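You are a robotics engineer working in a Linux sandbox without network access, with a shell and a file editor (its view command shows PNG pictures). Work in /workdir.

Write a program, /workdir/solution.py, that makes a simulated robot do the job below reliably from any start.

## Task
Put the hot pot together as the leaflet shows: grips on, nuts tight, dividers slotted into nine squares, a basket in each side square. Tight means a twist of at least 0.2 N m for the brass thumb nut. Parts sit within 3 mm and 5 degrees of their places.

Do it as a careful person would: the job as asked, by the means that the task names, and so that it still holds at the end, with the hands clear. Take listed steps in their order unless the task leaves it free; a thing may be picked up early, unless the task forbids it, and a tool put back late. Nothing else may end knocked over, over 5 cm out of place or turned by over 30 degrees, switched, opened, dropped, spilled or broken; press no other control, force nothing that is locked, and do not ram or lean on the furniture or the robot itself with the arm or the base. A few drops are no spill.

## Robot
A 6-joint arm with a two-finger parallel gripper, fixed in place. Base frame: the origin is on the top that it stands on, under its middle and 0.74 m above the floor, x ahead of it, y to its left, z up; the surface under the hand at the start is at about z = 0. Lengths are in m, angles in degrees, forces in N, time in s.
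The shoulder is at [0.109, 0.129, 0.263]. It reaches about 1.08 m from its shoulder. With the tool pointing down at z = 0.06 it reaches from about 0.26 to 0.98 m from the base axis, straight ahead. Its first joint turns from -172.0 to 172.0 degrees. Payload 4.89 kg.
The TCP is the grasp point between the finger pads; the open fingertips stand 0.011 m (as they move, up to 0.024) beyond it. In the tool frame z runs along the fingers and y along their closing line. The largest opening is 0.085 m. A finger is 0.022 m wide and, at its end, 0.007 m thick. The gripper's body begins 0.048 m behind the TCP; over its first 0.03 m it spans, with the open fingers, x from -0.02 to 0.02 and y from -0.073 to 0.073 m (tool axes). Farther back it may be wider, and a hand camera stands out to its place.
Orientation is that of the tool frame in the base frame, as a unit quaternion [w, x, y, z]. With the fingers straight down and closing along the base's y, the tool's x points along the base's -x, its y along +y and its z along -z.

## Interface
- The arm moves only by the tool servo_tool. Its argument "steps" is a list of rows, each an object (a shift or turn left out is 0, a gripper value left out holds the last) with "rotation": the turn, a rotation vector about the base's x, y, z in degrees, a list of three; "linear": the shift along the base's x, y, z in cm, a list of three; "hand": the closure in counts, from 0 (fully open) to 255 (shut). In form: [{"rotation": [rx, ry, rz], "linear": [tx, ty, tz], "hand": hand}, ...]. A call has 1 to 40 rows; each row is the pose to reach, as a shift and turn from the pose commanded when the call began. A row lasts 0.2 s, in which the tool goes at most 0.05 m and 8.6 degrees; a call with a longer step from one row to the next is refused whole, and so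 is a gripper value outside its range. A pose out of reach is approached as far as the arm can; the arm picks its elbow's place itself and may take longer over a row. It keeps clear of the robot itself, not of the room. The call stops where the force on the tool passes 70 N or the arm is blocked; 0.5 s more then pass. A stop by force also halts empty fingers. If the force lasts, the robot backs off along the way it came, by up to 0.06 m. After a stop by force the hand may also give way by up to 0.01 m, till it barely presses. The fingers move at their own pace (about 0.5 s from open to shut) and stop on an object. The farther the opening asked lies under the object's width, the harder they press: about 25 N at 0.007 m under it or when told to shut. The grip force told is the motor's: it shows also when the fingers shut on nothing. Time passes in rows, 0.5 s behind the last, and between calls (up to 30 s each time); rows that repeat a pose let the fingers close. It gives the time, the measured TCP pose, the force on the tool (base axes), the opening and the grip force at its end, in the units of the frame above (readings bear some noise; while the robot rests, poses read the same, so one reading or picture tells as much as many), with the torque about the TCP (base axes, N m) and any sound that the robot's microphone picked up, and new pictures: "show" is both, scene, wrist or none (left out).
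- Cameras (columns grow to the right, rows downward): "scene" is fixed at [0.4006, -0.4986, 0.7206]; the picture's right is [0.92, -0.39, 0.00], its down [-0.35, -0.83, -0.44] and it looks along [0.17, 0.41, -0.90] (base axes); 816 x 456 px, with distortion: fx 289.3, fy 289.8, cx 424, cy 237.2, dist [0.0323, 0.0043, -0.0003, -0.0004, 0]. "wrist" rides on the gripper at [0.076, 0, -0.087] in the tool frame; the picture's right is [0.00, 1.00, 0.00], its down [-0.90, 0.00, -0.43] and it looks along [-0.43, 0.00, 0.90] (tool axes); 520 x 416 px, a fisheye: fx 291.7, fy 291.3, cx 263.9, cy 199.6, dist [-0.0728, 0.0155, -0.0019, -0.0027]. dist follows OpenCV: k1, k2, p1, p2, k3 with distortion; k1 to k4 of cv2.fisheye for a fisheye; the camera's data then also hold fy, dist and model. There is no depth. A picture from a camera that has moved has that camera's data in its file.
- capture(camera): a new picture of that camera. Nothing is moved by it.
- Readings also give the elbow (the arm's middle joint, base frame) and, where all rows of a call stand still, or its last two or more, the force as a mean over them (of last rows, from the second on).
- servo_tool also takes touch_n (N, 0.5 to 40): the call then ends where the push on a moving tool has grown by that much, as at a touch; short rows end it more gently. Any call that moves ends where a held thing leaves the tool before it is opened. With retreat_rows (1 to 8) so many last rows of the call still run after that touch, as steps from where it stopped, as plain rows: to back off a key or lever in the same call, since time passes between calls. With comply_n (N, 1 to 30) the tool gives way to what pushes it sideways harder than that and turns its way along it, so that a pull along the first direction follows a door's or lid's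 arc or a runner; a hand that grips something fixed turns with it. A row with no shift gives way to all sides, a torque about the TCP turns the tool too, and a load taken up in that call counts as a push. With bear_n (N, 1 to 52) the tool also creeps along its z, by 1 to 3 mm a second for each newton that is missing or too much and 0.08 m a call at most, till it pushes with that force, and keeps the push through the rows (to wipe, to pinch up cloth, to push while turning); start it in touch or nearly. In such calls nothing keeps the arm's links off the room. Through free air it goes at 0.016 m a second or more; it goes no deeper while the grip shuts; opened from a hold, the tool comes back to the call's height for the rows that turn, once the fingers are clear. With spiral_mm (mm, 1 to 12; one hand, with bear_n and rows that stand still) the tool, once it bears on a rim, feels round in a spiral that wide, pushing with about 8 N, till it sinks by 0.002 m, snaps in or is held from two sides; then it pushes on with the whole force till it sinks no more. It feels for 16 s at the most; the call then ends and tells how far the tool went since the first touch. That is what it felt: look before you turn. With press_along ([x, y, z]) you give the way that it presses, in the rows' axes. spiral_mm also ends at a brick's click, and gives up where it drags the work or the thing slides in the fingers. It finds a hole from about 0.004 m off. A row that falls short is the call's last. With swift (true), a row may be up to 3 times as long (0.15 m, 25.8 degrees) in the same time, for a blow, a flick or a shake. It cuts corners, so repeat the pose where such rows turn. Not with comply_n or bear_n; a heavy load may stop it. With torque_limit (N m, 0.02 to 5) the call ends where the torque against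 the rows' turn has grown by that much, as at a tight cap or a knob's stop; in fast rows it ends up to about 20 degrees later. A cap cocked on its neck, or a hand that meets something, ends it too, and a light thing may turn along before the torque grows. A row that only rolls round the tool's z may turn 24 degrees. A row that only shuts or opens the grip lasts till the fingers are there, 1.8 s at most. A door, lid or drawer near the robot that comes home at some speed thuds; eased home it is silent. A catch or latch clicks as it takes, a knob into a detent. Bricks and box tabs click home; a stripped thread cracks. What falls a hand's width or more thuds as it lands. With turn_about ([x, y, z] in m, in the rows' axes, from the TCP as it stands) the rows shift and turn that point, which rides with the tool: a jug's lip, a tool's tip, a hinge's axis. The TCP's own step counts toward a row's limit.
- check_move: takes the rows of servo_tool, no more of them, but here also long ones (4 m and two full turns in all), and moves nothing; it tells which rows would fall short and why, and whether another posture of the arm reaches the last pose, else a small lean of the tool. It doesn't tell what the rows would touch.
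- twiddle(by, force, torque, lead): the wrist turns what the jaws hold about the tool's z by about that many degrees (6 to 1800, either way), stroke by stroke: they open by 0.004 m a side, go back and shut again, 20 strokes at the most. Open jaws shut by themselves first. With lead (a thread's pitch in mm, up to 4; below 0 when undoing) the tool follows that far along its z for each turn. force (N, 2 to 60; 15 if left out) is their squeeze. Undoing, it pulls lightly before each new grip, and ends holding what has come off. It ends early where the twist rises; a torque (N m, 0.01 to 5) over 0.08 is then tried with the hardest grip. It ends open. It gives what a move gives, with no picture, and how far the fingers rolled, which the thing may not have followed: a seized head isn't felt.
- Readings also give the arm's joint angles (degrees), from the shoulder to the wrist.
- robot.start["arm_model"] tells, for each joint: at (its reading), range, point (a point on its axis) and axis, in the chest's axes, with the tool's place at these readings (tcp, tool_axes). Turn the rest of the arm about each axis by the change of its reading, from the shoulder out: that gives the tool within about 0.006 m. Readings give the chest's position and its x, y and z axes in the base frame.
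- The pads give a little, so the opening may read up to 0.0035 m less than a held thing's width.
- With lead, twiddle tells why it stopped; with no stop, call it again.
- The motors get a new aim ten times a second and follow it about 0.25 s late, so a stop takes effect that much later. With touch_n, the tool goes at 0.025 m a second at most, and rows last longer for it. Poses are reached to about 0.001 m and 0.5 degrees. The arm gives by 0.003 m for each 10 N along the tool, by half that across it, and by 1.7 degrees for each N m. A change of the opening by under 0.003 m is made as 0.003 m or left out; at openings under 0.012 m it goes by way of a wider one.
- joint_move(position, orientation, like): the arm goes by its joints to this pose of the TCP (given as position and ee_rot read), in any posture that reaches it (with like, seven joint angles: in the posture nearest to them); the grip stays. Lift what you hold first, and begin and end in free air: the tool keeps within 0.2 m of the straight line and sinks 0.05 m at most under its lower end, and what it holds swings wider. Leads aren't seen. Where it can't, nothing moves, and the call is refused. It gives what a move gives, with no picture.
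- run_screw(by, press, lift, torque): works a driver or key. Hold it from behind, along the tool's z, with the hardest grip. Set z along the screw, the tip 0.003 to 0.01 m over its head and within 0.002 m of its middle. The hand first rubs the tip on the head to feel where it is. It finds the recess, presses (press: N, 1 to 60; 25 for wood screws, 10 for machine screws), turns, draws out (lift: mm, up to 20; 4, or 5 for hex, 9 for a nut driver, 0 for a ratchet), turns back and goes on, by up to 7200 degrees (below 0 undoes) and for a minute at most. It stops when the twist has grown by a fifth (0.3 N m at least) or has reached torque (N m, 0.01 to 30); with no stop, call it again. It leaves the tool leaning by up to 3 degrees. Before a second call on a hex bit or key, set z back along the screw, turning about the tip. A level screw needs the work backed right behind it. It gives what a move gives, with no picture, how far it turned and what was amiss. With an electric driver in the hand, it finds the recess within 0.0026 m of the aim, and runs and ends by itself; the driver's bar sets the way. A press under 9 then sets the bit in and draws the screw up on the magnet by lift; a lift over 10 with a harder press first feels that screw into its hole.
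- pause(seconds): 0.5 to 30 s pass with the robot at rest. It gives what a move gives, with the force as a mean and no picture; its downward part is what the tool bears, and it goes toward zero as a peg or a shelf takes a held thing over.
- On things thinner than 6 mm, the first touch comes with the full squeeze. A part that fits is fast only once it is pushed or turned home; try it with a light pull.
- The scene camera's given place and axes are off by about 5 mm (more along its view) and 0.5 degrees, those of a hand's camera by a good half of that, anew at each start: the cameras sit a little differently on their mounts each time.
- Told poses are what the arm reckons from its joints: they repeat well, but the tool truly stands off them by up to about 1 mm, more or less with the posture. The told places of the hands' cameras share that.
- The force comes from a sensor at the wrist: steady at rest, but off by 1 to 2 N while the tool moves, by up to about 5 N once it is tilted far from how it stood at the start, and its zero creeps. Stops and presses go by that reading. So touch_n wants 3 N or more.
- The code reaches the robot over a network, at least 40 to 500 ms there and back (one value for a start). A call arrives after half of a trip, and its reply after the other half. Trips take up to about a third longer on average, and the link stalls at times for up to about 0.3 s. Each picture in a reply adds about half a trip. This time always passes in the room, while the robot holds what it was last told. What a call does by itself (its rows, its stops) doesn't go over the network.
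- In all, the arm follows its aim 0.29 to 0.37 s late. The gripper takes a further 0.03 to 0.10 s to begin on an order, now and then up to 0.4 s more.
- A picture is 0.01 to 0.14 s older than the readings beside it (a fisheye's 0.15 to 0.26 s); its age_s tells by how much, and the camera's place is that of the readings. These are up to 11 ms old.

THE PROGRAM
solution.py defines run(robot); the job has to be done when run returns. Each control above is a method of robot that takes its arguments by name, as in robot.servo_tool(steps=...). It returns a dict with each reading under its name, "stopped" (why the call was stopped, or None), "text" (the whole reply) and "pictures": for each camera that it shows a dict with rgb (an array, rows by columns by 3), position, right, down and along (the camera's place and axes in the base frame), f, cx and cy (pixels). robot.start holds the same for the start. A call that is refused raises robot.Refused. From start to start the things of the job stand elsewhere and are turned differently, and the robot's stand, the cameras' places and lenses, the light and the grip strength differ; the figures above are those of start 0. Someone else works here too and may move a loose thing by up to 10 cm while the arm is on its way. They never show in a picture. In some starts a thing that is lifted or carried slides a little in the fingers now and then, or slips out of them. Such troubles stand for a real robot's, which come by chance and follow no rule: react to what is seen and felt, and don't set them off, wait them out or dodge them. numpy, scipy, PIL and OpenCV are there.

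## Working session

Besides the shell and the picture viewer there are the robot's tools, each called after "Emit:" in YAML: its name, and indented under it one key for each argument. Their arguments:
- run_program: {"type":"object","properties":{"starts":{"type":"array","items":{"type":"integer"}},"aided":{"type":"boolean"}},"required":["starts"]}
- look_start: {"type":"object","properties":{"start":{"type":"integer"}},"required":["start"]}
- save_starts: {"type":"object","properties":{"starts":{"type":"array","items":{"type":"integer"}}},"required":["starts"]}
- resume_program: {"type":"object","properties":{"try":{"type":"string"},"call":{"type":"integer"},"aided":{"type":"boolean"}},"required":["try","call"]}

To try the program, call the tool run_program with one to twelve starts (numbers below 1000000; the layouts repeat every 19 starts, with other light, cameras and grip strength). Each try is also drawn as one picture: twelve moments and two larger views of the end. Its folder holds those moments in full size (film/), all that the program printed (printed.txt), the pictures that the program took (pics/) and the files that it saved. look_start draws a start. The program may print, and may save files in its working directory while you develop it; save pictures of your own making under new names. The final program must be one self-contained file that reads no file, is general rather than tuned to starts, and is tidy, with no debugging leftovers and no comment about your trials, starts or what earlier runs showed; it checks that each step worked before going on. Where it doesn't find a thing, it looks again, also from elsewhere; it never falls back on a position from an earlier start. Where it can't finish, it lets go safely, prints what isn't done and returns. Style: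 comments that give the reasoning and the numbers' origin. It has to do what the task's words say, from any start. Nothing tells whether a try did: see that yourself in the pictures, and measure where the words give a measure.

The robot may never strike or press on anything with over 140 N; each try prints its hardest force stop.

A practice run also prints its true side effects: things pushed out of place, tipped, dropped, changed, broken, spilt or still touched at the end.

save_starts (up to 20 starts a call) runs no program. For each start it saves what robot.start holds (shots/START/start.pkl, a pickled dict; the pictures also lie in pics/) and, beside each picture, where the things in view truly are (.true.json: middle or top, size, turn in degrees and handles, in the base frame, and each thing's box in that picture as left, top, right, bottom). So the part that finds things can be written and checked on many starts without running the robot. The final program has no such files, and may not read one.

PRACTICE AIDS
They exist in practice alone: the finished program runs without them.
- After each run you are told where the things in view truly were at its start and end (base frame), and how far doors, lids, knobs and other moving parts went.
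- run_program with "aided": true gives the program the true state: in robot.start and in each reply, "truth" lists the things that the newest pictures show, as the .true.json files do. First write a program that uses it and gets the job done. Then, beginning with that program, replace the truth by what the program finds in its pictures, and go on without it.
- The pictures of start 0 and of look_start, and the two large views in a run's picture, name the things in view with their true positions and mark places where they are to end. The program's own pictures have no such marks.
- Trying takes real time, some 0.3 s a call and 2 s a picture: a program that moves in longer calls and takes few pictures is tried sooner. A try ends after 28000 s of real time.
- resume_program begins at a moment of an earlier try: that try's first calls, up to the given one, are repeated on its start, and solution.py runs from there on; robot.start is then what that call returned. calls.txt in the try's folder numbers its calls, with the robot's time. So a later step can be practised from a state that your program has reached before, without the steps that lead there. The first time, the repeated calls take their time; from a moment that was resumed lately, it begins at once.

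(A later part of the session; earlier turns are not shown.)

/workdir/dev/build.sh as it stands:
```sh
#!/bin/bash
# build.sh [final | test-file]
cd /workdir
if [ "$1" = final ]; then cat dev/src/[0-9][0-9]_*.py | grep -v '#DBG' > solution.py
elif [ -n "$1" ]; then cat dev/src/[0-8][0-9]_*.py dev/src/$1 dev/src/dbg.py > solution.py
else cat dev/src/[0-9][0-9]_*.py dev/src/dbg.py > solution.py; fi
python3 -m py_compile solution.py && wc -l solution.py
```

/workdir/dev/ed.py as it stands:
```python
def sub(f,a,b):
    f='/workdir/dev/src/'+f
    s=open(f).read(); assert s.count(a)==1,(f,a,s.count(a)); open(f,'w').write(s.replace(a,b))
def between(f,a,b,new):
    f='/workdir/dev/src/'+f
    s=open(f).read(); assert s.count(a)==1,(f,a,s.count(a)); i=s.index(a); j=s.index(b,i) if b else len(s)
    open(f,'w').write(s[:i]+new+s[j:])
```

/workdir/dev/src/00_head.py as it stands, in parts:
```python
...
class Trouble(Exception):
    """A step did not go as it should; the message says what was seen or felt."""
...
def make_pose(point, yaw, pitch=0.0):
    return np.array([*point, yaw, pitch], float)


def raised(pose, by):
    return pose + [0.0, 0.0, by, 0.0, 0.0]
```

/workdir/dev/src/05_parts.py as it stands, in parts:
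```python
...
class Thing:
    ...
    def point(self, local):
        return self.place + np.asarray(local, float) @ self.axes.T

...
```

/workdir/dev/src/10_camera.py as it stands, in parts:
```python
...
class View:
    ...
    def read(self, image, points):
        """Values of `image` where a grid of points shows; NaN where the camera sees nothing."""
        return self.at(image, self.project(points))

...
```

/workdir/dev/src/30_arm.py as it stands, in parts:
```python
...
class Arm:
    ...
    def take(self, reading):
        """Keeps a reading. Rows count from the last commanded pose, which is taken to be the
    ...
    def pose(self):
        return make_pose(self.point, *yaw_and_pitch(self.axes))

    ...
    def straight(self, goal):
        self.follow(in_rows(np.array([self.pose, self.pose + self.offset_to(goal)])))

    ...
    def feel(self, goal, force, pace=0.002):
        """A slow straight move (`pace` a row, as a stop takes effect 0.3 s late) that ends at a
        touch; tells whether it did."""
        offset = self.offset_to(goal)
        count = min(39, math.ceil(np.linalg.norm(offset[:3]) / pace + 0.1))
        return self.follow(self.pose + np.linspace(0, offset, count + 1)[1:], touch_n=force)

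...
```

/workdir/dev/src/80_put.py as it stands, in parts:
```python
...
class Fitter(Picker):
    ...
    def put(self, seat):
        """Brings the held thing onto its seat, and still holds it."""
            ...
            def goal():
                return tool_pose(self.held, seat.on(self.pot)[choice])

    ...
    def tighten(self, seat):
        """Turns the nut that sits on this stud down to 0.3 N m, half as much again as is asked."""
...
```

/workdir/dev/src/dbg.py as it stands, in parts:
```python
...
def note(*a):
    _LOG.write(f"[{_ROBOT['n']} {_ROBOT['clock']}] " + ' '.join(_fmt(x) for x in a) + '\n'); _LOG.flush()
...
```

```bash
cd /workdir/dev/src; cat 70_take.py 80_put.py 90_job.py dbg.py
```

```text
# ---------------------------------------------------------------------------------- taking things

# Where each kind is pinched: the height on it, and how far that point lies beyond the TCP. On
# flat things this leaves the fingertips 3 to 4 mm over the table.
PINCH = {"grip": (0.010, 0.018), "nut": (0.011, 0.018), "basket": (0.094, 0.011), "divider": (0.046, 0.012)}
HOVER = 0.07                                   # from here the open jaws frame a thing in the picture

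# A held thing can shift and pivot between the pads (along its x and z, about its y), no more.
IN_JAWS = spread(0.005, 0.001, 0.001, 0.3, 2.0, 0.7)
LEVEL_IN_JAWS = spread(0.005, 0.001, 0.00002, 0.2, 0.02, 0.7)


class Grasp:
    def __init__(self, thing, turn, pitch, width, opening, cost):
        height, depth = PINCH[thing.kind]
        if height < 0.02:
            height += 0.009 * abs(math.sin(math.radians(pitch)))     # a leaning pad's corner dips
        yaw = thing.yaw + turn
        self.pose = make_pose(thing.point([0, 0, height]) - depth * tool_axes(yaw, pitch)[:, 2], yaw, pitch)
        self.turn, self.pitch, self.width, self.opening, self.cost = turn, pitch, width, opening, cost
        self.thing = thing
        self.posed = upright(thing.kind, thing.place, yaw) if thing.kind in ROUND_KINDS else thing

    def on(self, thing):
        return Grasp(thing, self.turn, self.pitch, self.width, self.opening, self.cost)


def grasps(thing):
    """Ways to take a thing. Leaning gains reach and gets round neighbours; it costs more towards
    the camera's side, where the camera comes low and sees the thing at a slant."""
    leans = {0: 0.0, -15: 1.0, -30: 2.0, 15: 2.0, -45: 3.5, 30: 4.0}
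    if thing.kind == "divider":
        leans = {-20: 0.0, -30: 1.0}           # so that the camera sees its near end
        jaws = [(0, 0.002, 0.016, 0.0)]
    elif thing.kind == "grip":
        jaws = [(0, 2 * GRIP_HALF[1], 0.046, 0.0), (90, 2 * GRIP_HALF[0], 0.085, 3.0)]
    else:
        width = 2 * (NUT_RADIUS if thing.kind == "nut" else KNOB_RADIUS)
        jaws = [(turn, width, 0.042, 0.0) for turn in range(0, 180, 15)]
    return [Grasp(thing, turn + flip, pitch, width, opening, cost + leans[pitch])
            for turn, width, opening, cost in jaws for flip in (0, 180) for pitch in leans]


def in_tool(thing, point, axes):
    return Thing(thing.kind, (thing.place - point) @ axes, axes.T @ thing.axes)


def tool_pose(held, seat):
    """The tool pose that brings a held thing onto its seat."""
    yaw, pitch = yaw_and_pitch(seat.axes @ held.axes.T)
    return make_pose(seat.place - tool_axes(yaw, pitch) @ held.place, yaw, pitch)


class Picker(Bench):
    """Takes things from the table and keeps track of how they lie in the jaws."""

    def turning(self, poses):
        """How far the wrist has to turn to each pose, in half turns."""
        now = to_polar(self.arm.pose)[3]
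        return np.array([abs(to_polar(pose)[3] - now) for pose in poses]) / 180.0

    def seat_costs(self, held, opening, seats):
        """For each of these seats, how awkward it is to bring a thing held like this there."""
        poses = np.array([tool_pose(held, seat) for seat in seats])
        balls = hand_balls(opening)
        body = balls[balls[:, 2] < -0.03]
        gaps = np.min([clearance(poses, body, self.blocks()), clearance(poses, balls, self.blocks(but=[self.pot])),
                       clearance(raised(poses, 0.09), balls, self.blocks())], axis=0)
        return np.where(gaps > 0.001, 100.0 * np.maximum(0.0, 0.02 - gaps) + self.turning(poses), np.inf)

    def best_grasp(self, things, seats, blocks_for):
        """The easiest grasp on any of these things with which it can also be put in place."""
        options = []
        for thing in things:
            blocks = blocks_for(thing)
            for opening, group in itertools.groupby(grasps(thing), lambda grasp: grasp.opening):
                group = list(group)
                poses = np.array([grasp.pose for grasp in group])
                gaps = np.min([clearance(raised(poses, lift), hand_balls(opening), blocks)
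                               for lift in (0.0, HOVER / 2, HOVER, 0.13)], axis=0)
                costs = 250.0 * np.maximum(0.0, 0.015 - gaps) + self.turning(poses)
                options += [(grasp.cost + cost, grasp) for grasp, cost, gap in zip(group, costs, gaps) if gap > 0.002]
        for _, grasp in sorted(options, key=lambda option: option[0]):
            held = in_tool(grasp.posed, grasp.pose[:3], tool_axes(*grasp.pose[3:]))
            if not seats or np.isfinite(self.seat_costs(held, grasp.width + 0.012, seats)).any():
                return grasp
        return None

    def close_on(self, grasp):
        """Comes down from the hover pose, shuts the jaws and checks what they hold by its width."""
        if self.arm.feel(grasp.pose, 8.0, pace=0.005):
            self.arm.straight(raised(self.arm.pose, HOVER))
            raise Trouble(f"the hand met something on its way down to the {grasp.thing.kind}")
        self.arm.settle_on(grasp.pose)
        self.width = self.arm.jaws(0.0)
        note('grasp', grasp.thing, grasp.turn, grasp.pitch, self.width, self.arm.pose)  #DBG
        if not -min(0.004, grasp.width / 2) < self.width - grasp.width < 0.003:
            self.arm.jaws(grasp.opening)
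            self.arm.straight(raised(grasp.pose, HOVER))
            raise Trouble(f"the jaws shut to {self.width * 1000:.1f} mm, which is no {grasp.thing.kind}")
        # The pads bring the thing into their middle and into line with them.
        held = in_tool(grasp.posed, self.arm.point, self.arm.axes)
        planned = in_tool(grasp.posed, grasp.pose[:3], tool_axes(*grasp.pose[3:]))
        self.held = Thing(held.kind, held.place * [1, 0, 1], planned.axes)

    def fetch_part(self, kind, seats):
        """Picks up a grip, a nut or a basket. Since things may be moved at any time, it is looked
        at from above with its neighbours, and once more between the open jaws."""
        def of_kind():
            return [part for part in self.parts if part.kind == kind]

        def choose():
            return self.best_grasp(of_kind(), seats, lambda part: self.blocks(but=[part]))

        looked = None
        for _ in range(8):
            self.search(of_kind)
            grasp = choose()
            spot = (grasp.thing if grasp else of_kind()[0]).place
            if looked is None or apart(spot, looked) > 0.03:
                yaws = grasp.pose[3] + TURNS if grasp else None
                self.update_parts([self.look_at(spot, 0.33, yaws)], spot, 0.2)
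                looked = spot
                continue
            if not grasp:
                raise Trouble(f"no {kind} lies where the hand can take it")
            self.arm.jaws(grasp.opening)
            self.travel([raised(grasp.pose, HOVER)])
            seen, share, _ = fit([self.arm.look()], grasp.posed, ON_TABLE, (14, 6, 3))
            note('hover', seen, share, (seen.place - grasp.thing.place) * 1e3)  #DBG
            if share < 0.4 or apart(seen.place, spot) > 0.01:
                looked = None
                continue
            self.close_on(grasp.on(upright(kind, seen.place * [1, 1, 0], grasp.thing.yaw if kind in ROUND_KINDS else seen.yaw)))
            self.parts.remove(grasp.thing)
            self.held = self.seen_in_jaws(self.arm.look(), LEVEL_IN_JAWS) or self.held
            self.arm.straight(raised(self.arm.pose, 0.11))
            return
        raise Trouble(f"no {kind} was seen plainly enough to take it")

    def find_dividers(self):
        """The dividers in the rack, each with whether its slots are up."""
        for _ in range(4):
            self.search(lambda: self.rack)
            aim = self.rack
            self.arm.jaws(0.085)
            view = self.look_at(aim.place + RACK_TOP * UP, 0.26, aim.yaw + np.array([0, 180, 90, -90]),
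                                easiest_first=True)
            self.update_parts([view], aim.place, 0.2)
            if not self.rack:
                continue
            dividers = []
            for _, place, yaw in spot_dividers([view], self.rack.place):
                divider = upright("divider", place + (RACK_TOP - DIVIDER_HEIGHT) * UP, yaw)
                shift, plain = divider_shift(view, divider)
                divider = divider.moved(np.array([shift, 0, 0, 0, 0, 0]))
                note('divider', divider, plain, slot_depth(view, divider))  #DBG
                if plain > 0.3:
                    dividers.append((divider, slot_depth(view, divider) > 0.2))    # about 0.5 or 0
            if dividers:
                self.rack = upright("rack", self.rack.place, dividers[0][0].yaw)
                if apart(self.rack.place, aim.place) < 0.03 and abs(wrap(self.rack.yaw - aim.yaw, 90.0)) < 20:
                    return dividers
        raise Trouble("no dividers were seen in the rack")

    def take_divider(self, grasp):
        """Tells whether the divider was still in its place."""
        self.arm.jaws(grasp.opening)
        self.travel([raised(grasp.pose, HOVER)])
        shift, plain = divider_shift(self.arm.look(), grasp.thing, ends=(near_end(grasp.thing, self.arm.axes),))
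        note('hover', shift * 1e3, plain)  #DBG
        if plain < 0.3 or abs(shift) > 0.004:
            return False
        self.close_on(grasp)
        return True

    def fetch_divider(self, slots_up, seats):
        for _ in range(4):
            dividers = self.find_dividers()
            wanted = [divider for divider, up in dividers if up == slots_up]
            if not wanted:
                raise Trouble(f"the rack holds no divider with its slots {'up' if slots_up else 'down'}")

            def blocks_for(divider):
                return self.blocks(but=[self.rack]) + [
                    b for other, _ in dividers if other is not divider for b in blocks_of(other)]

            grasp = self.best_grasp(wanted, seats, blocks_for)
            if not grasp:
                raise Trouble("the dividers stand out of reach")
            if self.take_divider(grasp):
                self.arm.straight(raised(self.arm.pose, 0.11))
                return
        raise Trouble("the dividers did not stay where they were seen")

    def load(self, held):
        """A held thing in the base frame."""
        return Thing(held.kind, self.arm.point + self.arm.axes @ held.place, self.arm.axes @ held.axes)

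    def seen_in_jaws(self, view, leeway):
        """How the held thing lies by this picture, or None if it does not show."""
        load = self.load(self.held)
        if load.kind == "divider":
            end = near_end(load, self.arm.axes)
            shift, plain = divider_shift(view, load, ends=(end,))
            note('load', end * shift * 1e3, plain)  #DBG
            return self.held
        if abs(self.held.axes[1, 0]) > 0.7:                # held by its ends
            leeway = leeway[[1, 0, 2, 4, 3, 5]]
        seen, share, _ = fit([view], load, leeway, (14, 6, 3, 2))
        seen = in_tool(seen, self.arm.point, self.arm.axes)
        pivot = Rotation.from_matrix(seen.axes @ self.held.axes.T).as_rotvec() * [0, 1, 0]
        note('load', seen.kind, (seen.place - self.held.place) * 1e3, np.degrees(pivot[1]), share)  #DBG
        if share < 0.35:
            return None
        return Thing(seen.kind, seen.place * [1, 0, 1], Rotation.from_rotvec(pivot).as_matrix() @ self.held.axes)

    def see_load(self, view):
        seen = self.seen_in_jaws(view, LEVEL_IN_JAWS)
        if not seen or np.linalg.norm(seen.place - self.held.place) > 0.0007:
            note('SLID')  #DBG
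            self.held = self.seen_in_jaws(view, IN_JAWS) or self.held


def near_end(divider, axes):
    """The sign of the divider's end that lies on the camera's side of the tool."""
    return int(np.sign(divider.axes[:, 0] @ axes[:, 0]))


# ---------------------------------------------------------------------------------- fitting

NUT_REST = 0.0775                              # the nut slides this low on the stud before it bites
LEAD_IN = {"grip": STUD_TOP + 0.008, "nut": STUD_TOP + 0.008, "divider": RIM_TOP + 0.010, "basket": RIM_TOP + 0.010}


class Seat:
    """A part's place in the pot's own axes, and the turns in which it fits there."""

    def __init__(self, kind, place, turns):
        self.kind, self.place, self.turns = kind, place, turns

    def on(self, pot):
        return [upright(self.kind, pot.point(self.place), pot.yaw + turn) for turn in self.turns]


class Fitter(Picker):
    """Puts held things in their places on the pot."""

    def see_pot(self, view):
        """Follows the pot, which slides when it is worked on; tells whether this picture fits it."""
        pot, share, _ = fit([view], self.pot, ON_TABLE)
        note('pot', pot, share, (pot.place - self.pot.place) * 1e3)  #DBG
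        if share < 0.5:
            return False
        self.pot = upright(pot.kind, pot.place * [1, 1, 0], pot.yaw)
        return True

    def look_into_pot(self, yaw, pitch=0.0):
        """Measures the pot from above its middle. With the hand turned as it will be at work,
        the arm's and the camera's errors are the same both times, and drop out."""
        away = 0.31 if self.held and self.held.kind == "basket" else 0.26
        for _ in range(3):
            view = self.look_at(self.pot.point([0, 0, 0.06]), away, yaw + TURNS, (pitch + 15.0, 15.0))
            aim = self.pot.place
            if self.see_pot(view) and apart(self.pot.place, aim) < 0.02:
                return view
            for score, place, turn in spot_pots([view], aim, 0.15)[:1]:
                self.pot = upright(self.pot.kind, place, self.pot.yaw + wrap(turn - self.pot.yaw, 180.0))
                self.pot = fit([view], self.pot, ON_TABLE, (14, 6, 3))[0]
        raise Trouble("the pot is not where it was")

    def lower(self, goal):
        """Feels the held thing down to its seat, and round for it if it stands on an edge."""
        self.arm.feel(raised(goal, -0.004), 6.0)
        note('lowered', (self.arm.pose - goal)[:3] * 1e3, self.arm.reading['ft_force'])  #DBG
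        if self.arm.point[2] - goal[2] > 0.002:
            self.arm.take(self.robot.servo_tool(steps=[{}] * 5, bear_n=10.0, spiral_mm=2.5, press_along=[0, 0, -1]))
            note('spiral', (self.arm.pose - goal)[:3] * 1e3, [l for l in self.arm.reading['text'].split('\n') if 'went' in l])  #DBG
            self.arm.feel(make_pose([*self.arm.point[:2], goal[2] - 0.004], *self.arm.pose[3:]), 6.0)
            note('lowered', (self.arm.pose - goal)[:3] * 1e3, self.arm.reading['ft_force'])  #DBG
        return self.arm.point[2] - goal[2] < 0.002

    def put(self, seat):
        """Brings the held thing onto its seat, and still holds it."""
        for _ in range(3):
            costs = self.seat_costs(self.held, self.width + 0.012, seat.on(self.pot))
            choice = costs.argmin()
            if costs[choice] == np.inf:
                raise Trouble(f"the hand cannot get to the {seat.kind}'s place")

            def goal():
                return tool_pose(self.held, seat.on(self.pot)[choice])

            self.see_load(self.look_into_pot(*goal()[3:]))
            lift = LEAD_IN[seat.kind] - seat.place[2]
            self.travel([raised(goal(), lift)])
            self.see_load(self.arm.look())
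            self.arm.settle_on(raised(goal(), lift))
            if self.lower(goal()):
                return
            self.arm.straight(raised(self.arm.pose, goal()[2] + lift - self.arm.point[2]))
        raise Trouble(f"the {seat.kind} does not go into its place")

    def let_go(self, lift=0.08):
        """Opens just far enough to come free, and backs away upward."""
        self.arm.jaws(min(0.085, max(self.width + 0.010, 0.014)))
        self.held = None
        self.arm.straight(raised(self.arm.pose, lift))

    def tighten(self, seat):
        """Turns the nut that sits on this stud down to 0.3 N m, half as much again as is asked."""
        for _ in range(6):
            reading = self.arm.take(self.robot.twiddle(by=720, force=15, torque=0.3, lead=1.0))
            note('twiddle', self.arm.pose, [l for l in reading['text'].split('\n')[12:]])  #DBG
            if "torque" in (reading["stopped"] or ""):
                self.held = None
                self.arm.straight(raised(self.arm.pose, 0.08))
                return
        raise Trouble("the nut does not come tight")


# ---------------------------------------------------------------------------------- the job

ANY_TURN = range(0, 360, 15)


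class Job(Fitter):
    def mount_grip(self, side):
        seat = Seat("grip", [side * STUD_X, 0.0, LUG_TOP], (90, -90))
        if not self.held:
            self.fetch_part("grip", seat.on(self.pot))
        self.put(seat)
        self.let_go()
        self.pot.kind = POT_KINDS[POT_KINDS.index(self.pot.kind) + 1]

    def screw_nut(self, side):
        seat = Seat("nut", [side * STUD_X, 0.0, NUT_REST], ANY_TURN)
        if not self.held:
            self.fetch_part("nut", seat.on(self.pot))
        self.put(seat)
        if abs(self.arm.pose[4]) > 3.0:
            yaw = self.arm.pose[3]
            self.let_go(0.04)
            grasp = Grasp(upright("nut", seat.on(self.pot)[0].place, yaw), 0, 0, 2 * NUT_RADIUS, 0.036, 0.0)
            self.travel([raised(grasp.pose, HOVER)])
            self.close_on(grasp)
        self.tighten(seat)

    def slot_divider(self, slots_up, side):
        seat = (Seat("divider", [0.0, side * SLOT_X, POT_FLOOR], (0, 180)) if slots_up
                else Seat("divider", [side * SLOT_X, 0.0, POT_FLOOR], (90, -90)))
        if not self.held:
            self.fetch_divider(slots_up, seat.on(self.pot))
        self.put(seat)
        self.let_go()

    def set_basket(self, turn):
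        seat = Seat("basket", SQUARE_X * heading(turn) + POT_FLOOR * UP, ANY_TURN)
        if not self.held:
            self.fetch_part("basket", seat.on(self.pot))
        self.put(seat)
        self.let_go()
        self.in_pot.append(seat.on(self.pot)[0])


def run(robot):
    job = Job(robot)
    steps = [("the survey", job.survey)]
    steps += [("a grip", functools.partial(job.mount_grip, side)) for side in (1, -1)]
    steps += [("a nut", functools.partial(job.screw_nut, side)) for side in (1, -1)]
    steps += [("a divider", functools.partial(job.slot_divider, up, side)) for up in (True, False) for side in (1, -1)]
    steps += [("a basket", functools.partial(job.set_basket, turn)) for turn in (0.0, 90.0, 180.0, 270.0)]
    for name, step in steps:
        note('==', name)  #DBG
        for _ in range(3):
            try:
                step()
                break
            except Trouble as trouble:
                print(f"{name}: {trouble}")
                note('TROUBLE', trouble)  #DBG
                job.arm.look()
                if job.held and job.arm.opening < job.width - min(0.003, job.width / 2):
                    job.held = None
                    return
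        else:
            return
    job.look_into_pot(job.arm.pose[3])

_LOG = open('log.txt', 'w')
_ROBOT = {'n': 0, 'clock': 0}
def _fmt(x):
    if isinstance(x, Thing):
        return f"{x.kind}[{x.place[0]*1e3:.1f},{x.place[1]*1e3:.1f},{x.place[2]*1e3:.1f} yaw {x.yaw:.2f} tilt {np.degrees(x.axes[2,0]):.1f},{np.degrees(x.axes[2,1]):.1f}]"
    if isinstance(x, (float, np.floating)): return f"{x:.4g}"
    if isinstance(x, np.ndarray): return np.array2string(x, precision=4 if np.abs(x).max(initial=0) < 1.5 else 2, suppress_small=True, max_line_width=300)
    if isinstance(x, (list, tuple)): return '(' + ' '.join(_fmt(y) for y in x) + ')'
    return str(x)
def note(*a):
    _LOG.write(f"[{_ROBOT['n']} {_ROBOT['clock']}] " + ' '.join(_fmt(x) for x in a) + '\n'); _LOG.flush()
class _Spy:
    def __init__(s, r): s._r = r; s.start = r.start; s.Refused = r.Refused; s.calls = []
    def __getattr__(s, name):
        f = getattr(s._r, name)
        def g(**kw):
            r = f(**kw); _ROBOT['n'] += 1; _ROBOT['clock'] = r.get('clock', _ROBOT['clock'])
            s.calls.append((_ROBOT['n'], name, kw, {k: ({c: {a: b for a, b in p.items() if a != 'rgb'} for c, p in v.items()} if k == 'pictures' else v) for k, v in r.items()}))
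            if r.get('stopped'): note('  STOP', name, r['stopped'].replace('the force on the tool changed by as much as was asked','touch').split('; the commanded')[0], r.get('position'), r.get('ft_force'), r.get('opening'))
            snd = [l for l in r['text'].split('\n') if 'sound' in l or 'heard' in l]
            if snd: note('  SOUND', snd)
            return r
        return g
_run = run
def run(robot):
    import pickle, time
    spy = _Spy(robot); t = time.process_time()
    try: _run(spy)
    finally:
        note('cpu', time.process_time() - t); pickle.dump(spy.calls, open('calls.pkl', 'wb'))
```

```bash
cd /workdir/dev; cat runlib.py ed.py log.sh; ls ../runs; cat src/t3.py
```

```text
exec(open('/workdir/dev/lib.py').read())
def mount_of(run):
    l=[x for x in open(f'/workdir/runs/{run}/log.txt') if 'calib' in x][0]
    a=re.findall(r'\[([-\d. e]+)\]',l.split('calib')[1]); m=np.array(a[0].split(),float)*1e-3; r=np.radians(np.array(a[1].split(),float)); return np.r_[m,r]
class Run:
    def __init__(s,run):
        if not os.path.isdir(f'/workdir/runs/{run}'): run=os.path.basename(sorted(glob.glob(f'/workdir/runs/*_start{run}'))[-1])
        s.run=run; s.calls=pickle.load(open(f'/workdir/runs/{run}/calls.pkl','rb')); s.by={c[0]:c for c in s.calls}
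        try: s.mount=mount_of(run)
        except Exception: s.mount=np.zeros(6)
        ns=[c[0] for c in s.calls if 'wrist' in (c[3].get('pictures') or {})]
        s.png=dict(zip(ns,pics(run)[1:]))
    def arm(s,n):
        class R: start=s.by[n][3]
        a=Arm(R); a.mount=s.mount; return a
    def view(s,n): return view_of(s.png[n],s.by[n][3]['opening'],s.mount)
    def img(s,n):
        im=cv2.imread(s.png[n]); cv2.putText(im,str(n),(230,410),0,0.7,(0,255,255),2); return im
    def truth(s,n,name=''): return [(t['name'],t['centre'],t['yaw'],t['tilt']) for t in s.by[n][3].get('truth',[]) if name in t['name']]
    def show(s,ns,cols=3):
        tile([s.img(n) for n in ns if n in s.png],cols)
    def last(s,k,upto=10**9): return [n for n in s.png if n<=upto][-k:]
def drawfit(r,n,t,S=2,reach=3,box=(0,0,520,330)):
    v=r.view(n); x0,y0,w,h=box
    im=cv2.resize(r.img(n)[y0:y0+h,x0:x0+w],None,fx=S,fy=S,interpolation=cv2.INTER_CUBIC)
    pts,edges,nor,_=trace(v,t,reach)
    f=lambda u:tuple(np.round(((u-[x0,y0]+.5)*S-.5)*16).astype(int))
    for u in v.project(t.point(OUTLINES[t.kind][0]((v.place-t.place)@t.axes)[:,0])): cv2.circle(im,f(u),12,(255,255,0),-1,cv2.LINE_AA,4)
    miss=((v.project(t.point(pts))-edges)*nor).sum(1)
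    for u,m in zip(edges,miss): cv2.circle(im,f(u),24,(0,0,255) if abs(m)<1 else (255,0,255),-1,cv2.LINE_AA,4)
    return im
def sub(f,a,b):
    f='/workdir/dev/src/'+f
    s=open(f).read(); assert s.count(a)==1,(f,a,s.count(a)); open(f,'w').write(s.replace(a,b))
def between(f,a,b,new):
    f='/workdir/dev/src/'+f
    s=open(f).read(); assert s.count(a)==1,(f,a,s.count(a)); i=s.index(a); j=s.index(b,i) if b else len(s)
    open(f,'w').write(s[:i]+new+s[j:])
#!/bin/bash
# log.sh start [grep pattern]
d=$(ls -d /workdir/runs/*_start$1 | tail -1)
grep -v 'spot \|rack rack' $d/log.txt | grep -E "${2:-.}" | cut -c1-${3:-200}
002_start1
003_start3
004_start3
005_start3
006_start3
007_start3
008_start3
009_start3
010_start19
010_start20
010_start21
010_start22
010_start23
010_start24
010_start25
010_start26
010_start27
010_start28
011_start29
011_start30
011_start31
011_start32
011_start33
011_start34
011_start35
011_start36
011_start37
012_start39
012_start42
012_start45
012_start50
012_start53
012_start54
012_start56
013_start3
014_start3
015_start3
016_start0
016_start3
017_start3
def run(robot):
    a = Arm(robot)
    def nut(r): return [(t['centre'], t['yaw']) for t in r['truth'] if 'nut' in t['name']][-1]
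    p = a.pose; p[2] = 0.101; p[4] = 0; p[3] += 90; a.straight(p)
    for k in range(3):
        a.jaws(0.0)
        r = a.take(robot.pause(seconds=0.5)); note('shut', r['ft_torque'], r['grip_force'], r['opening'], nut(r))
        for i in range(12):
            r = a.take(robot.servo_tool(steps=[{"rotation": [0, 0, -2.5]}] + [{"rotation": [0, 0, -5]}] * 3))
            note(i, a.pose[3], r['ft_torque'], r['ft_force'], r['opening'], nut(r), [t['yaw'] for t in r['truth'] if 'pot' in t['name']])
        a.jaws(0.036)
        p = a.pose; p[3] += 60; a.straight(p)
```

```bash
cd /workdir/runs; ls 016_start3 017_start3; cat 017_start3/log.txt | cut -c1-220 | head -60; grep -A12 '== a nut' 016_start3/log.txt | grep -i 'twiddle' | cut -c1-500
```

```text
016_start3:
calls.pkl
calls.txt
film
film.png
log.txt
pics
printed.txt
solution.py

017_start3:
calls.pkl
calls.txt
film
film.png
log.txt
printed.txt
solution.py
[3 600.6] shut (0.03 0.07 -0.03) 24.8 0.0253 ((0.286 -0.63 0.079) 175)
[4 602.1] 0 -114.7 (-0.02 -0.02 0.12) (0.1 -0.2 0.1) 0.0253 ((0.286 -0.63 0.079) 172) (-95)
[5 603.5] 1 -119.6 (-0.06 0.11 0.25) (1.2 -0.4 1.3) 0.0253 ((0.286 -0.63 0.079) 169) (-95)
[6 605.0] 2 -124.5 (0.06 0.16 0.14) (0.7 0.8 1.4) 0.0256 ((0.286 -0.63 0.079) 168) (-95)
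[7 606.4] 3 -129.7 (-0.1 0.05 0.17) (0.6 -0.4 1) 0.0259 ((0.286 -0.63 0.079) 168) (-95)
[8 607.9] 4 -134.8 (-0.02 -0.07 0.07) (-0.1 0 0.5) 0.0259 ((0.286 -0.63 0.079) 168) (-95)
[9 609.3] 5 -139.9 (-0.02 -0.14 0.04) (-0.5 -0.3 0.4) 0.0256 ((0.286 -0.63 0.079) 168) (-95)
[10 610.8] 6 -145 (-0.01 0.07 0.04) (0.3 -0.2 0.2) 0.0253 ((0.286 -0.63 0.079) 168) (-95)
[11 612.2] 7 -149.6 (0.06 0.1 0.15) (0.5 0.4 0.8) 0.0253 ((0.286 -0.63 0.079) 167) (-95)
[12 613.6] 8 -154.6 (0.13 0.01 0.16) (-0.3 0.4 1.6) 0.0256 ((0.286 -0.63 0.079) 167) (-95)
[13 615.1] 9 -159.6 (0.04 0.14 0.16) (1 -0.5 0.5) 0.0259 ((0.286 -0.63 0.079) 167) (-95)
[14 616.5] 10 -164.9 (-0.1 0.06 0.06) (0.7 -0.2 0.9) 0.0259 ((0.286 -0.63 0.079) 167) (-95)
[15 618.0] 11 -169.8 (-0.01 0.03 0.04) (0.3 -0.2 0.6) 0.0256 ((0.286 -0.63 0.079) 167) (-95)
[19 625.0] shut (0.01 -0.07 -0.01) 24.7 0.0256 ((0.286 -0.63 0.079) 167)
[20 626.4] 0 -114.9 (0.14 -0.06 -0.02) (-0.2 -0.8 1) 0.0253 ((0.286 -0.63 0.079) 167) (-95)
[21 627.8] 1 -119.7 (-0.05 0.06 0.13) (0.7 0.3 0) 0.0253 ((0.286 -0.63 0.079) 167) (-95)
[22 629.3] 2 -124.7 (0.04 0.11 0.24) (0.6 -0.4 0.1) 0.0256 ((0.286 -0.63 0.079) 167) (-95)
[23 630.7] 3 -129.6 (0.16 0.18 0.11) (0.7 -0.7 0.3) 0.0259 ((0.286 -0.63 0.079) 167) (-95)
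[24 632.2] 4 -134.9 (0.12 0.18 0.07) (0.9 -0.5 0.5) 0.0259 ((0.286 -0.63 0.079) 167) (-95)
[25 633.6] 5 -139.9 (-0.1 0.07 0.05) (0.9 0.1 0.5) 0.0256 ((0.286 -0.63 0.079) 167) (-95)
[26 635.1] 6 -145 (-0.02 0.18 -0.01) (0.9 0.4 0.9) 0.0256 ((0.286 -0.63 0.079) 167) (-95)
[27 636.5] 7 -149.7 (0.13 -0.01 0.17) (-0.2 -0.3 1.2) 0.0253 ((0.286 -0.63 0.079) 166) (-95)
[28 638.0] 8 -154.7 (0.02 0.04 0.18) (0.1 0 0.3) 0.0256 ((0.286 -0.63 0.079) 166) (-95)
[29 639.4] 9 -159.9 (0.08 0.07 0.13) (0.5 -0.4 0) 0.0259 ((0.286 -0.63 0.079) 166) (-95)
[30 640.9] 10 -164.9 (-0.01 0.11 0.14) (0.9 -0.7 0.1) 0.0259 ((0.286 -0.63 0.079) 166) (-95)
[31 642.3] 11 -169.8 (0 0.13 0.1) (1 0.2 0.4) 0.0256 ((0.286 -0.63 0.079) 166) (-95)
[35 649.3] shut (0.03 0.15 -0.08) 24.8 0.0256 ((0.286 -0.63 0.079) 166)
[36 650.7] 0 -115.1 (-0.08 0.04 0) (0.8 0.3 1.1) 0.0256 ((0.286 -0.63 0.079) 166) (-95)
[37 652.2] 1 -119.9 (0.1 0.07 0.13) (0 0.1 0.3) 0.0253 ((0.286 -0.63 0.079) 166) (-95)
[38 653.6] 2 -124.5 (-0.13 0.06 0.18) (0.5 0.7 0.3) 0.0256 ((0.286 -0.63 0.079) 166) (-95)
[39 655.1] 3 -129.4 (0.1 0.15 0.21) (1 -0.8 0.2) 0.0259 ((0.286 -0.63 0.079) 166) (-95)
[40 656.5] 4 -134.7 (0.04 0.15 0.13) (0.7 0.1 0.5) 0.0259 ((0.286 -0.63 0.079) 166) (-95)
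[41 658.0] 5 -140.1 (0.03 -0.01 0.09) (0 -0.6 0.7) 0.0259 ((0.286 -0.63 0.079) 166) (-95)
[42 659.4] 6 -145.2 (0.08 0.2 -0.05) (0.8 0 0.9) 0.0256 ((0.286 -0.63 0.079) 166) (-95)
[43 660.8] 7 -149.7 (0.07 -0.04 0.15) (-0.1 -0.2 0.8) 0.0253 ((0.286 -0.63 0.079) 166) (-95)
[44 662.3] 8 -154.5 (-0.13 -0.01 0.22) (0 0.7 0.8) 0.0256 ((0.286 -0.63 0.079) 165) (-95)
[45 663.7] 9 -159.7 (-0.11 0.07 0.13) (0.6 0.3 0.3) 0.0259 ((0.285 -0.63 0.079) 165) (-95)
[46 665.2] 10 -164.8 (0.15 0.07 0.1) (0.6 -0.8 0.3) 0.0259 ((0.285 -0.63 0.079) 165) (-95)
[47 666.6] 11 -169.8 (-0.08 -0.03 0.1) (0.1 -0.5 0.2) 0.0259 ((0.285 -0.63 0.079) 165) (-95)
[49 671.1] cpu 0.1753
```

```bash
cd /workdir; grep twiddle runs/016_start3/log.txt | cut -c1-420; cat dev/lib.py | head -60
```

```text
[99 265.9] twiddle [   0.31   -0.34    0.1  -167.15    0.35] (fingers rolled: 720.0 strokes: 5)
[100 315.1] twiddle [   0.31   -0.34    0.1  -167.38    0.41] (fingers rolled: 720.0 strokes: 5)
[101 364.6] twiddle [   0.31   -0.34    0.1  -167.38    0.57] (fingers rolled: 720.0 strokes: 5)
[102 390.9]   STOP twiddle the twist at the wrist rose to the torque asked for (0.3083 -0.34 0.0964) (0.2 0.2 0.2) 0.0384
[102 390.9] twiddle [   0.31   -0.34    0.1  -124.87   -0.58] (fingers rolled: 145.0 strokes: 3 stopped: the twist at the wrist rose to the torque asked for)
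[135 497.1] twiddle [   0.29   -0.63    0.11 -199.7     0.64] (fingers rolled: 720.0 strokes: 5)
[136 545.8] twiddle [   0.29   -0.63    0.1  -199.93    0.76] (fingers rolled: 720.0 strokes: 5)
[137 594.3] twiddle [   0.29   -0.63    0.1  -199.81   -0.05] (fingers rolled: 720.0 strokes: 5)
[138 663.6] twiddle [   0.29   -0.63    0.1  -151.4    -0.47] (fingers rolled: 524.0 strokes: 8)
[139 729.6] twiddle [   0.28   -0.63    0.1  -124.2    -0.67] (fingers rolled: 318.0 strokes: 8)
[140 789.3] twiddle [   0.28   -0.63    0.1  -106.01   -0.6 ] (fingers rolled: 398.0 strokes: 8)
[151 872.6] twiddle [   0.28   -0.63    0.1  -108.81    0.35] (fingers rolled: 720.0 strokes: 8)
[152 905.4]   STOP twiddle the twist at the wrist rose to the torque asked for (0.2825 -0.6294 0.1006) (0.9 -0.4 0.2) 0.0387
[152 905.4] twiddle [  0.28  -0.63   0.1  -82.3    0.47] (fingers rolled: 121.0 strokes: 5 stopped: the twist at the wrist rose to the torque asked for)
import glob,json,pickle,os,re,time,sys
for f in sorted(glob.glob('/workdir/dev/src/[0-8][0-9]_*.py')): exec(compile(open(f).read(),f,'exec'))
np.set_printoptions(precision=4,suppress=True,linewidth=200)
def pic_of(png):
    d=json.load(open(png[:-4]+'.json')); d['rgb']=cv2.imread(png)[:,:,::-1].copy(); return d
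def view_of(png,opening=0.085,mount=np.zeros(6)): return View(pic_of(png),opening,mount)
def pics(run,cam='wrist'): return sorted(glob.glob(f'/workdir/runs/{run}/pics/*_{cam}.png'))
def truth(start):
    out={}
    for f in glob.glob(f'/workdir/shots/{start%19}/pics/*.true.json'):
        for t in json.load(open(f))['things']:
            l=out.setdefault(t['name'],[])
            if not any(np.hypot(t['centre'][0]-u[0],t['centre'][1]-u[1])<0.01 for u in l): l.append([*t['centre'],t['yaw'],t['tilt']])
    return out
def tile(ims,cols,out='/workdir/v/a.png'):
    H=max(i.shape[0] for i in ims);W=max(i.shape[1] for i in ims)
    ims=[cv2.copyMakeBorder(np.ascontiguousarray(i if i.ndim==3 else np.dstack([i]*3)).astype(np.uint8),0,H-i.shape[0]+2,0,W-i.shape[1]+2,0) for i in ims]
    while len(ims)%cols: ims.append(ims[0]*0)
    cv2.imwrite(out,np.vstack([np.hstack(ims[i:i+cols]) for i in range(0,len(ims),cols)]))
```

```bash
cd /workdir/dev && cat > /tmp/e.py <<'EOF'
exec(open('/workdir/dev/ed.py').read())
between('80_put.py','    def lower(self, goal):','    def put(self, seat):','''    def press_down(self, height):
        """Feels straight down to a height; a brush with a chamfer on the way doesn't end it."""
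        for _ in range(3):
            before = self.arm.point[2]
            self.arm.feel(make_pose([*self.arm.point[:2], height - 0.004], *self.arm.pose[3:]), 6.0)
            note('lowered', (self.arm.point[2] - height) * 1e3, self.arm.reading['ft_force'])  #DBG
            if self.arm.point[2] < height + 0.002:
                return True
            if before - self.arm.point[2] < 0.003:
                break
        return False

    def lower(self, goal):
        """Feels the held thing down to its seat, and round for it if it stands on an edge."""
        if self.press_down(goal[2]):
            return True
        self.arm.take(self.robot.servo_tool(steps=[{}] * 5, bear_n=10.0, spiral_mm=2.5, press_along=[0, 0, -1]))
        note('spiral', (self.arm.pose - goal)[:3] * 1e3, [l for l in self.arm.reading['text'].split('\\n') if 'went' in l])  #DBG
        return self.arm.point[2] < goal[2] + 0.002 or self.press_down(goal[2])

''')
between('80_put.py','    def tighten(self, seat):',None,'''    def tighten(self, seat):
        """Turns the nut that sits on this stud down to 0.25 N m, a quarter more than is asked."""
        self.held = None
        stops = 0
        for by, lead in [(1800, 1.0)] + [(540, 0.01)] * 5:
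            reading = self.arm.take(self.robot.twiddle(by=by, force=15, torque=0.25, lead=lead))
            note('twiddle', self.arm.pose[2:4] * [1e3, 1], [l for l in reading['text'].split('\\n')[12:]], [(t['centre'], t['yaw']) for t in reading.get('truth', []) if 'nut' in t['name']])  #DBG
            stops += "torque" in (reading["stopped"] or "")
            if stops == 2:
                self.arm.straight(raised(self.arm.pose, 0.08))
                return
        raise Trouble("the nut does not come tight")


''')
sub('70_take.py',"if plain > 0.3:\n                    dividers","if plain > 0.55:\n                    dividers")
EOF
python3 /tmp/e.py && ./build.sh
```

```text
1365 solution.py
```

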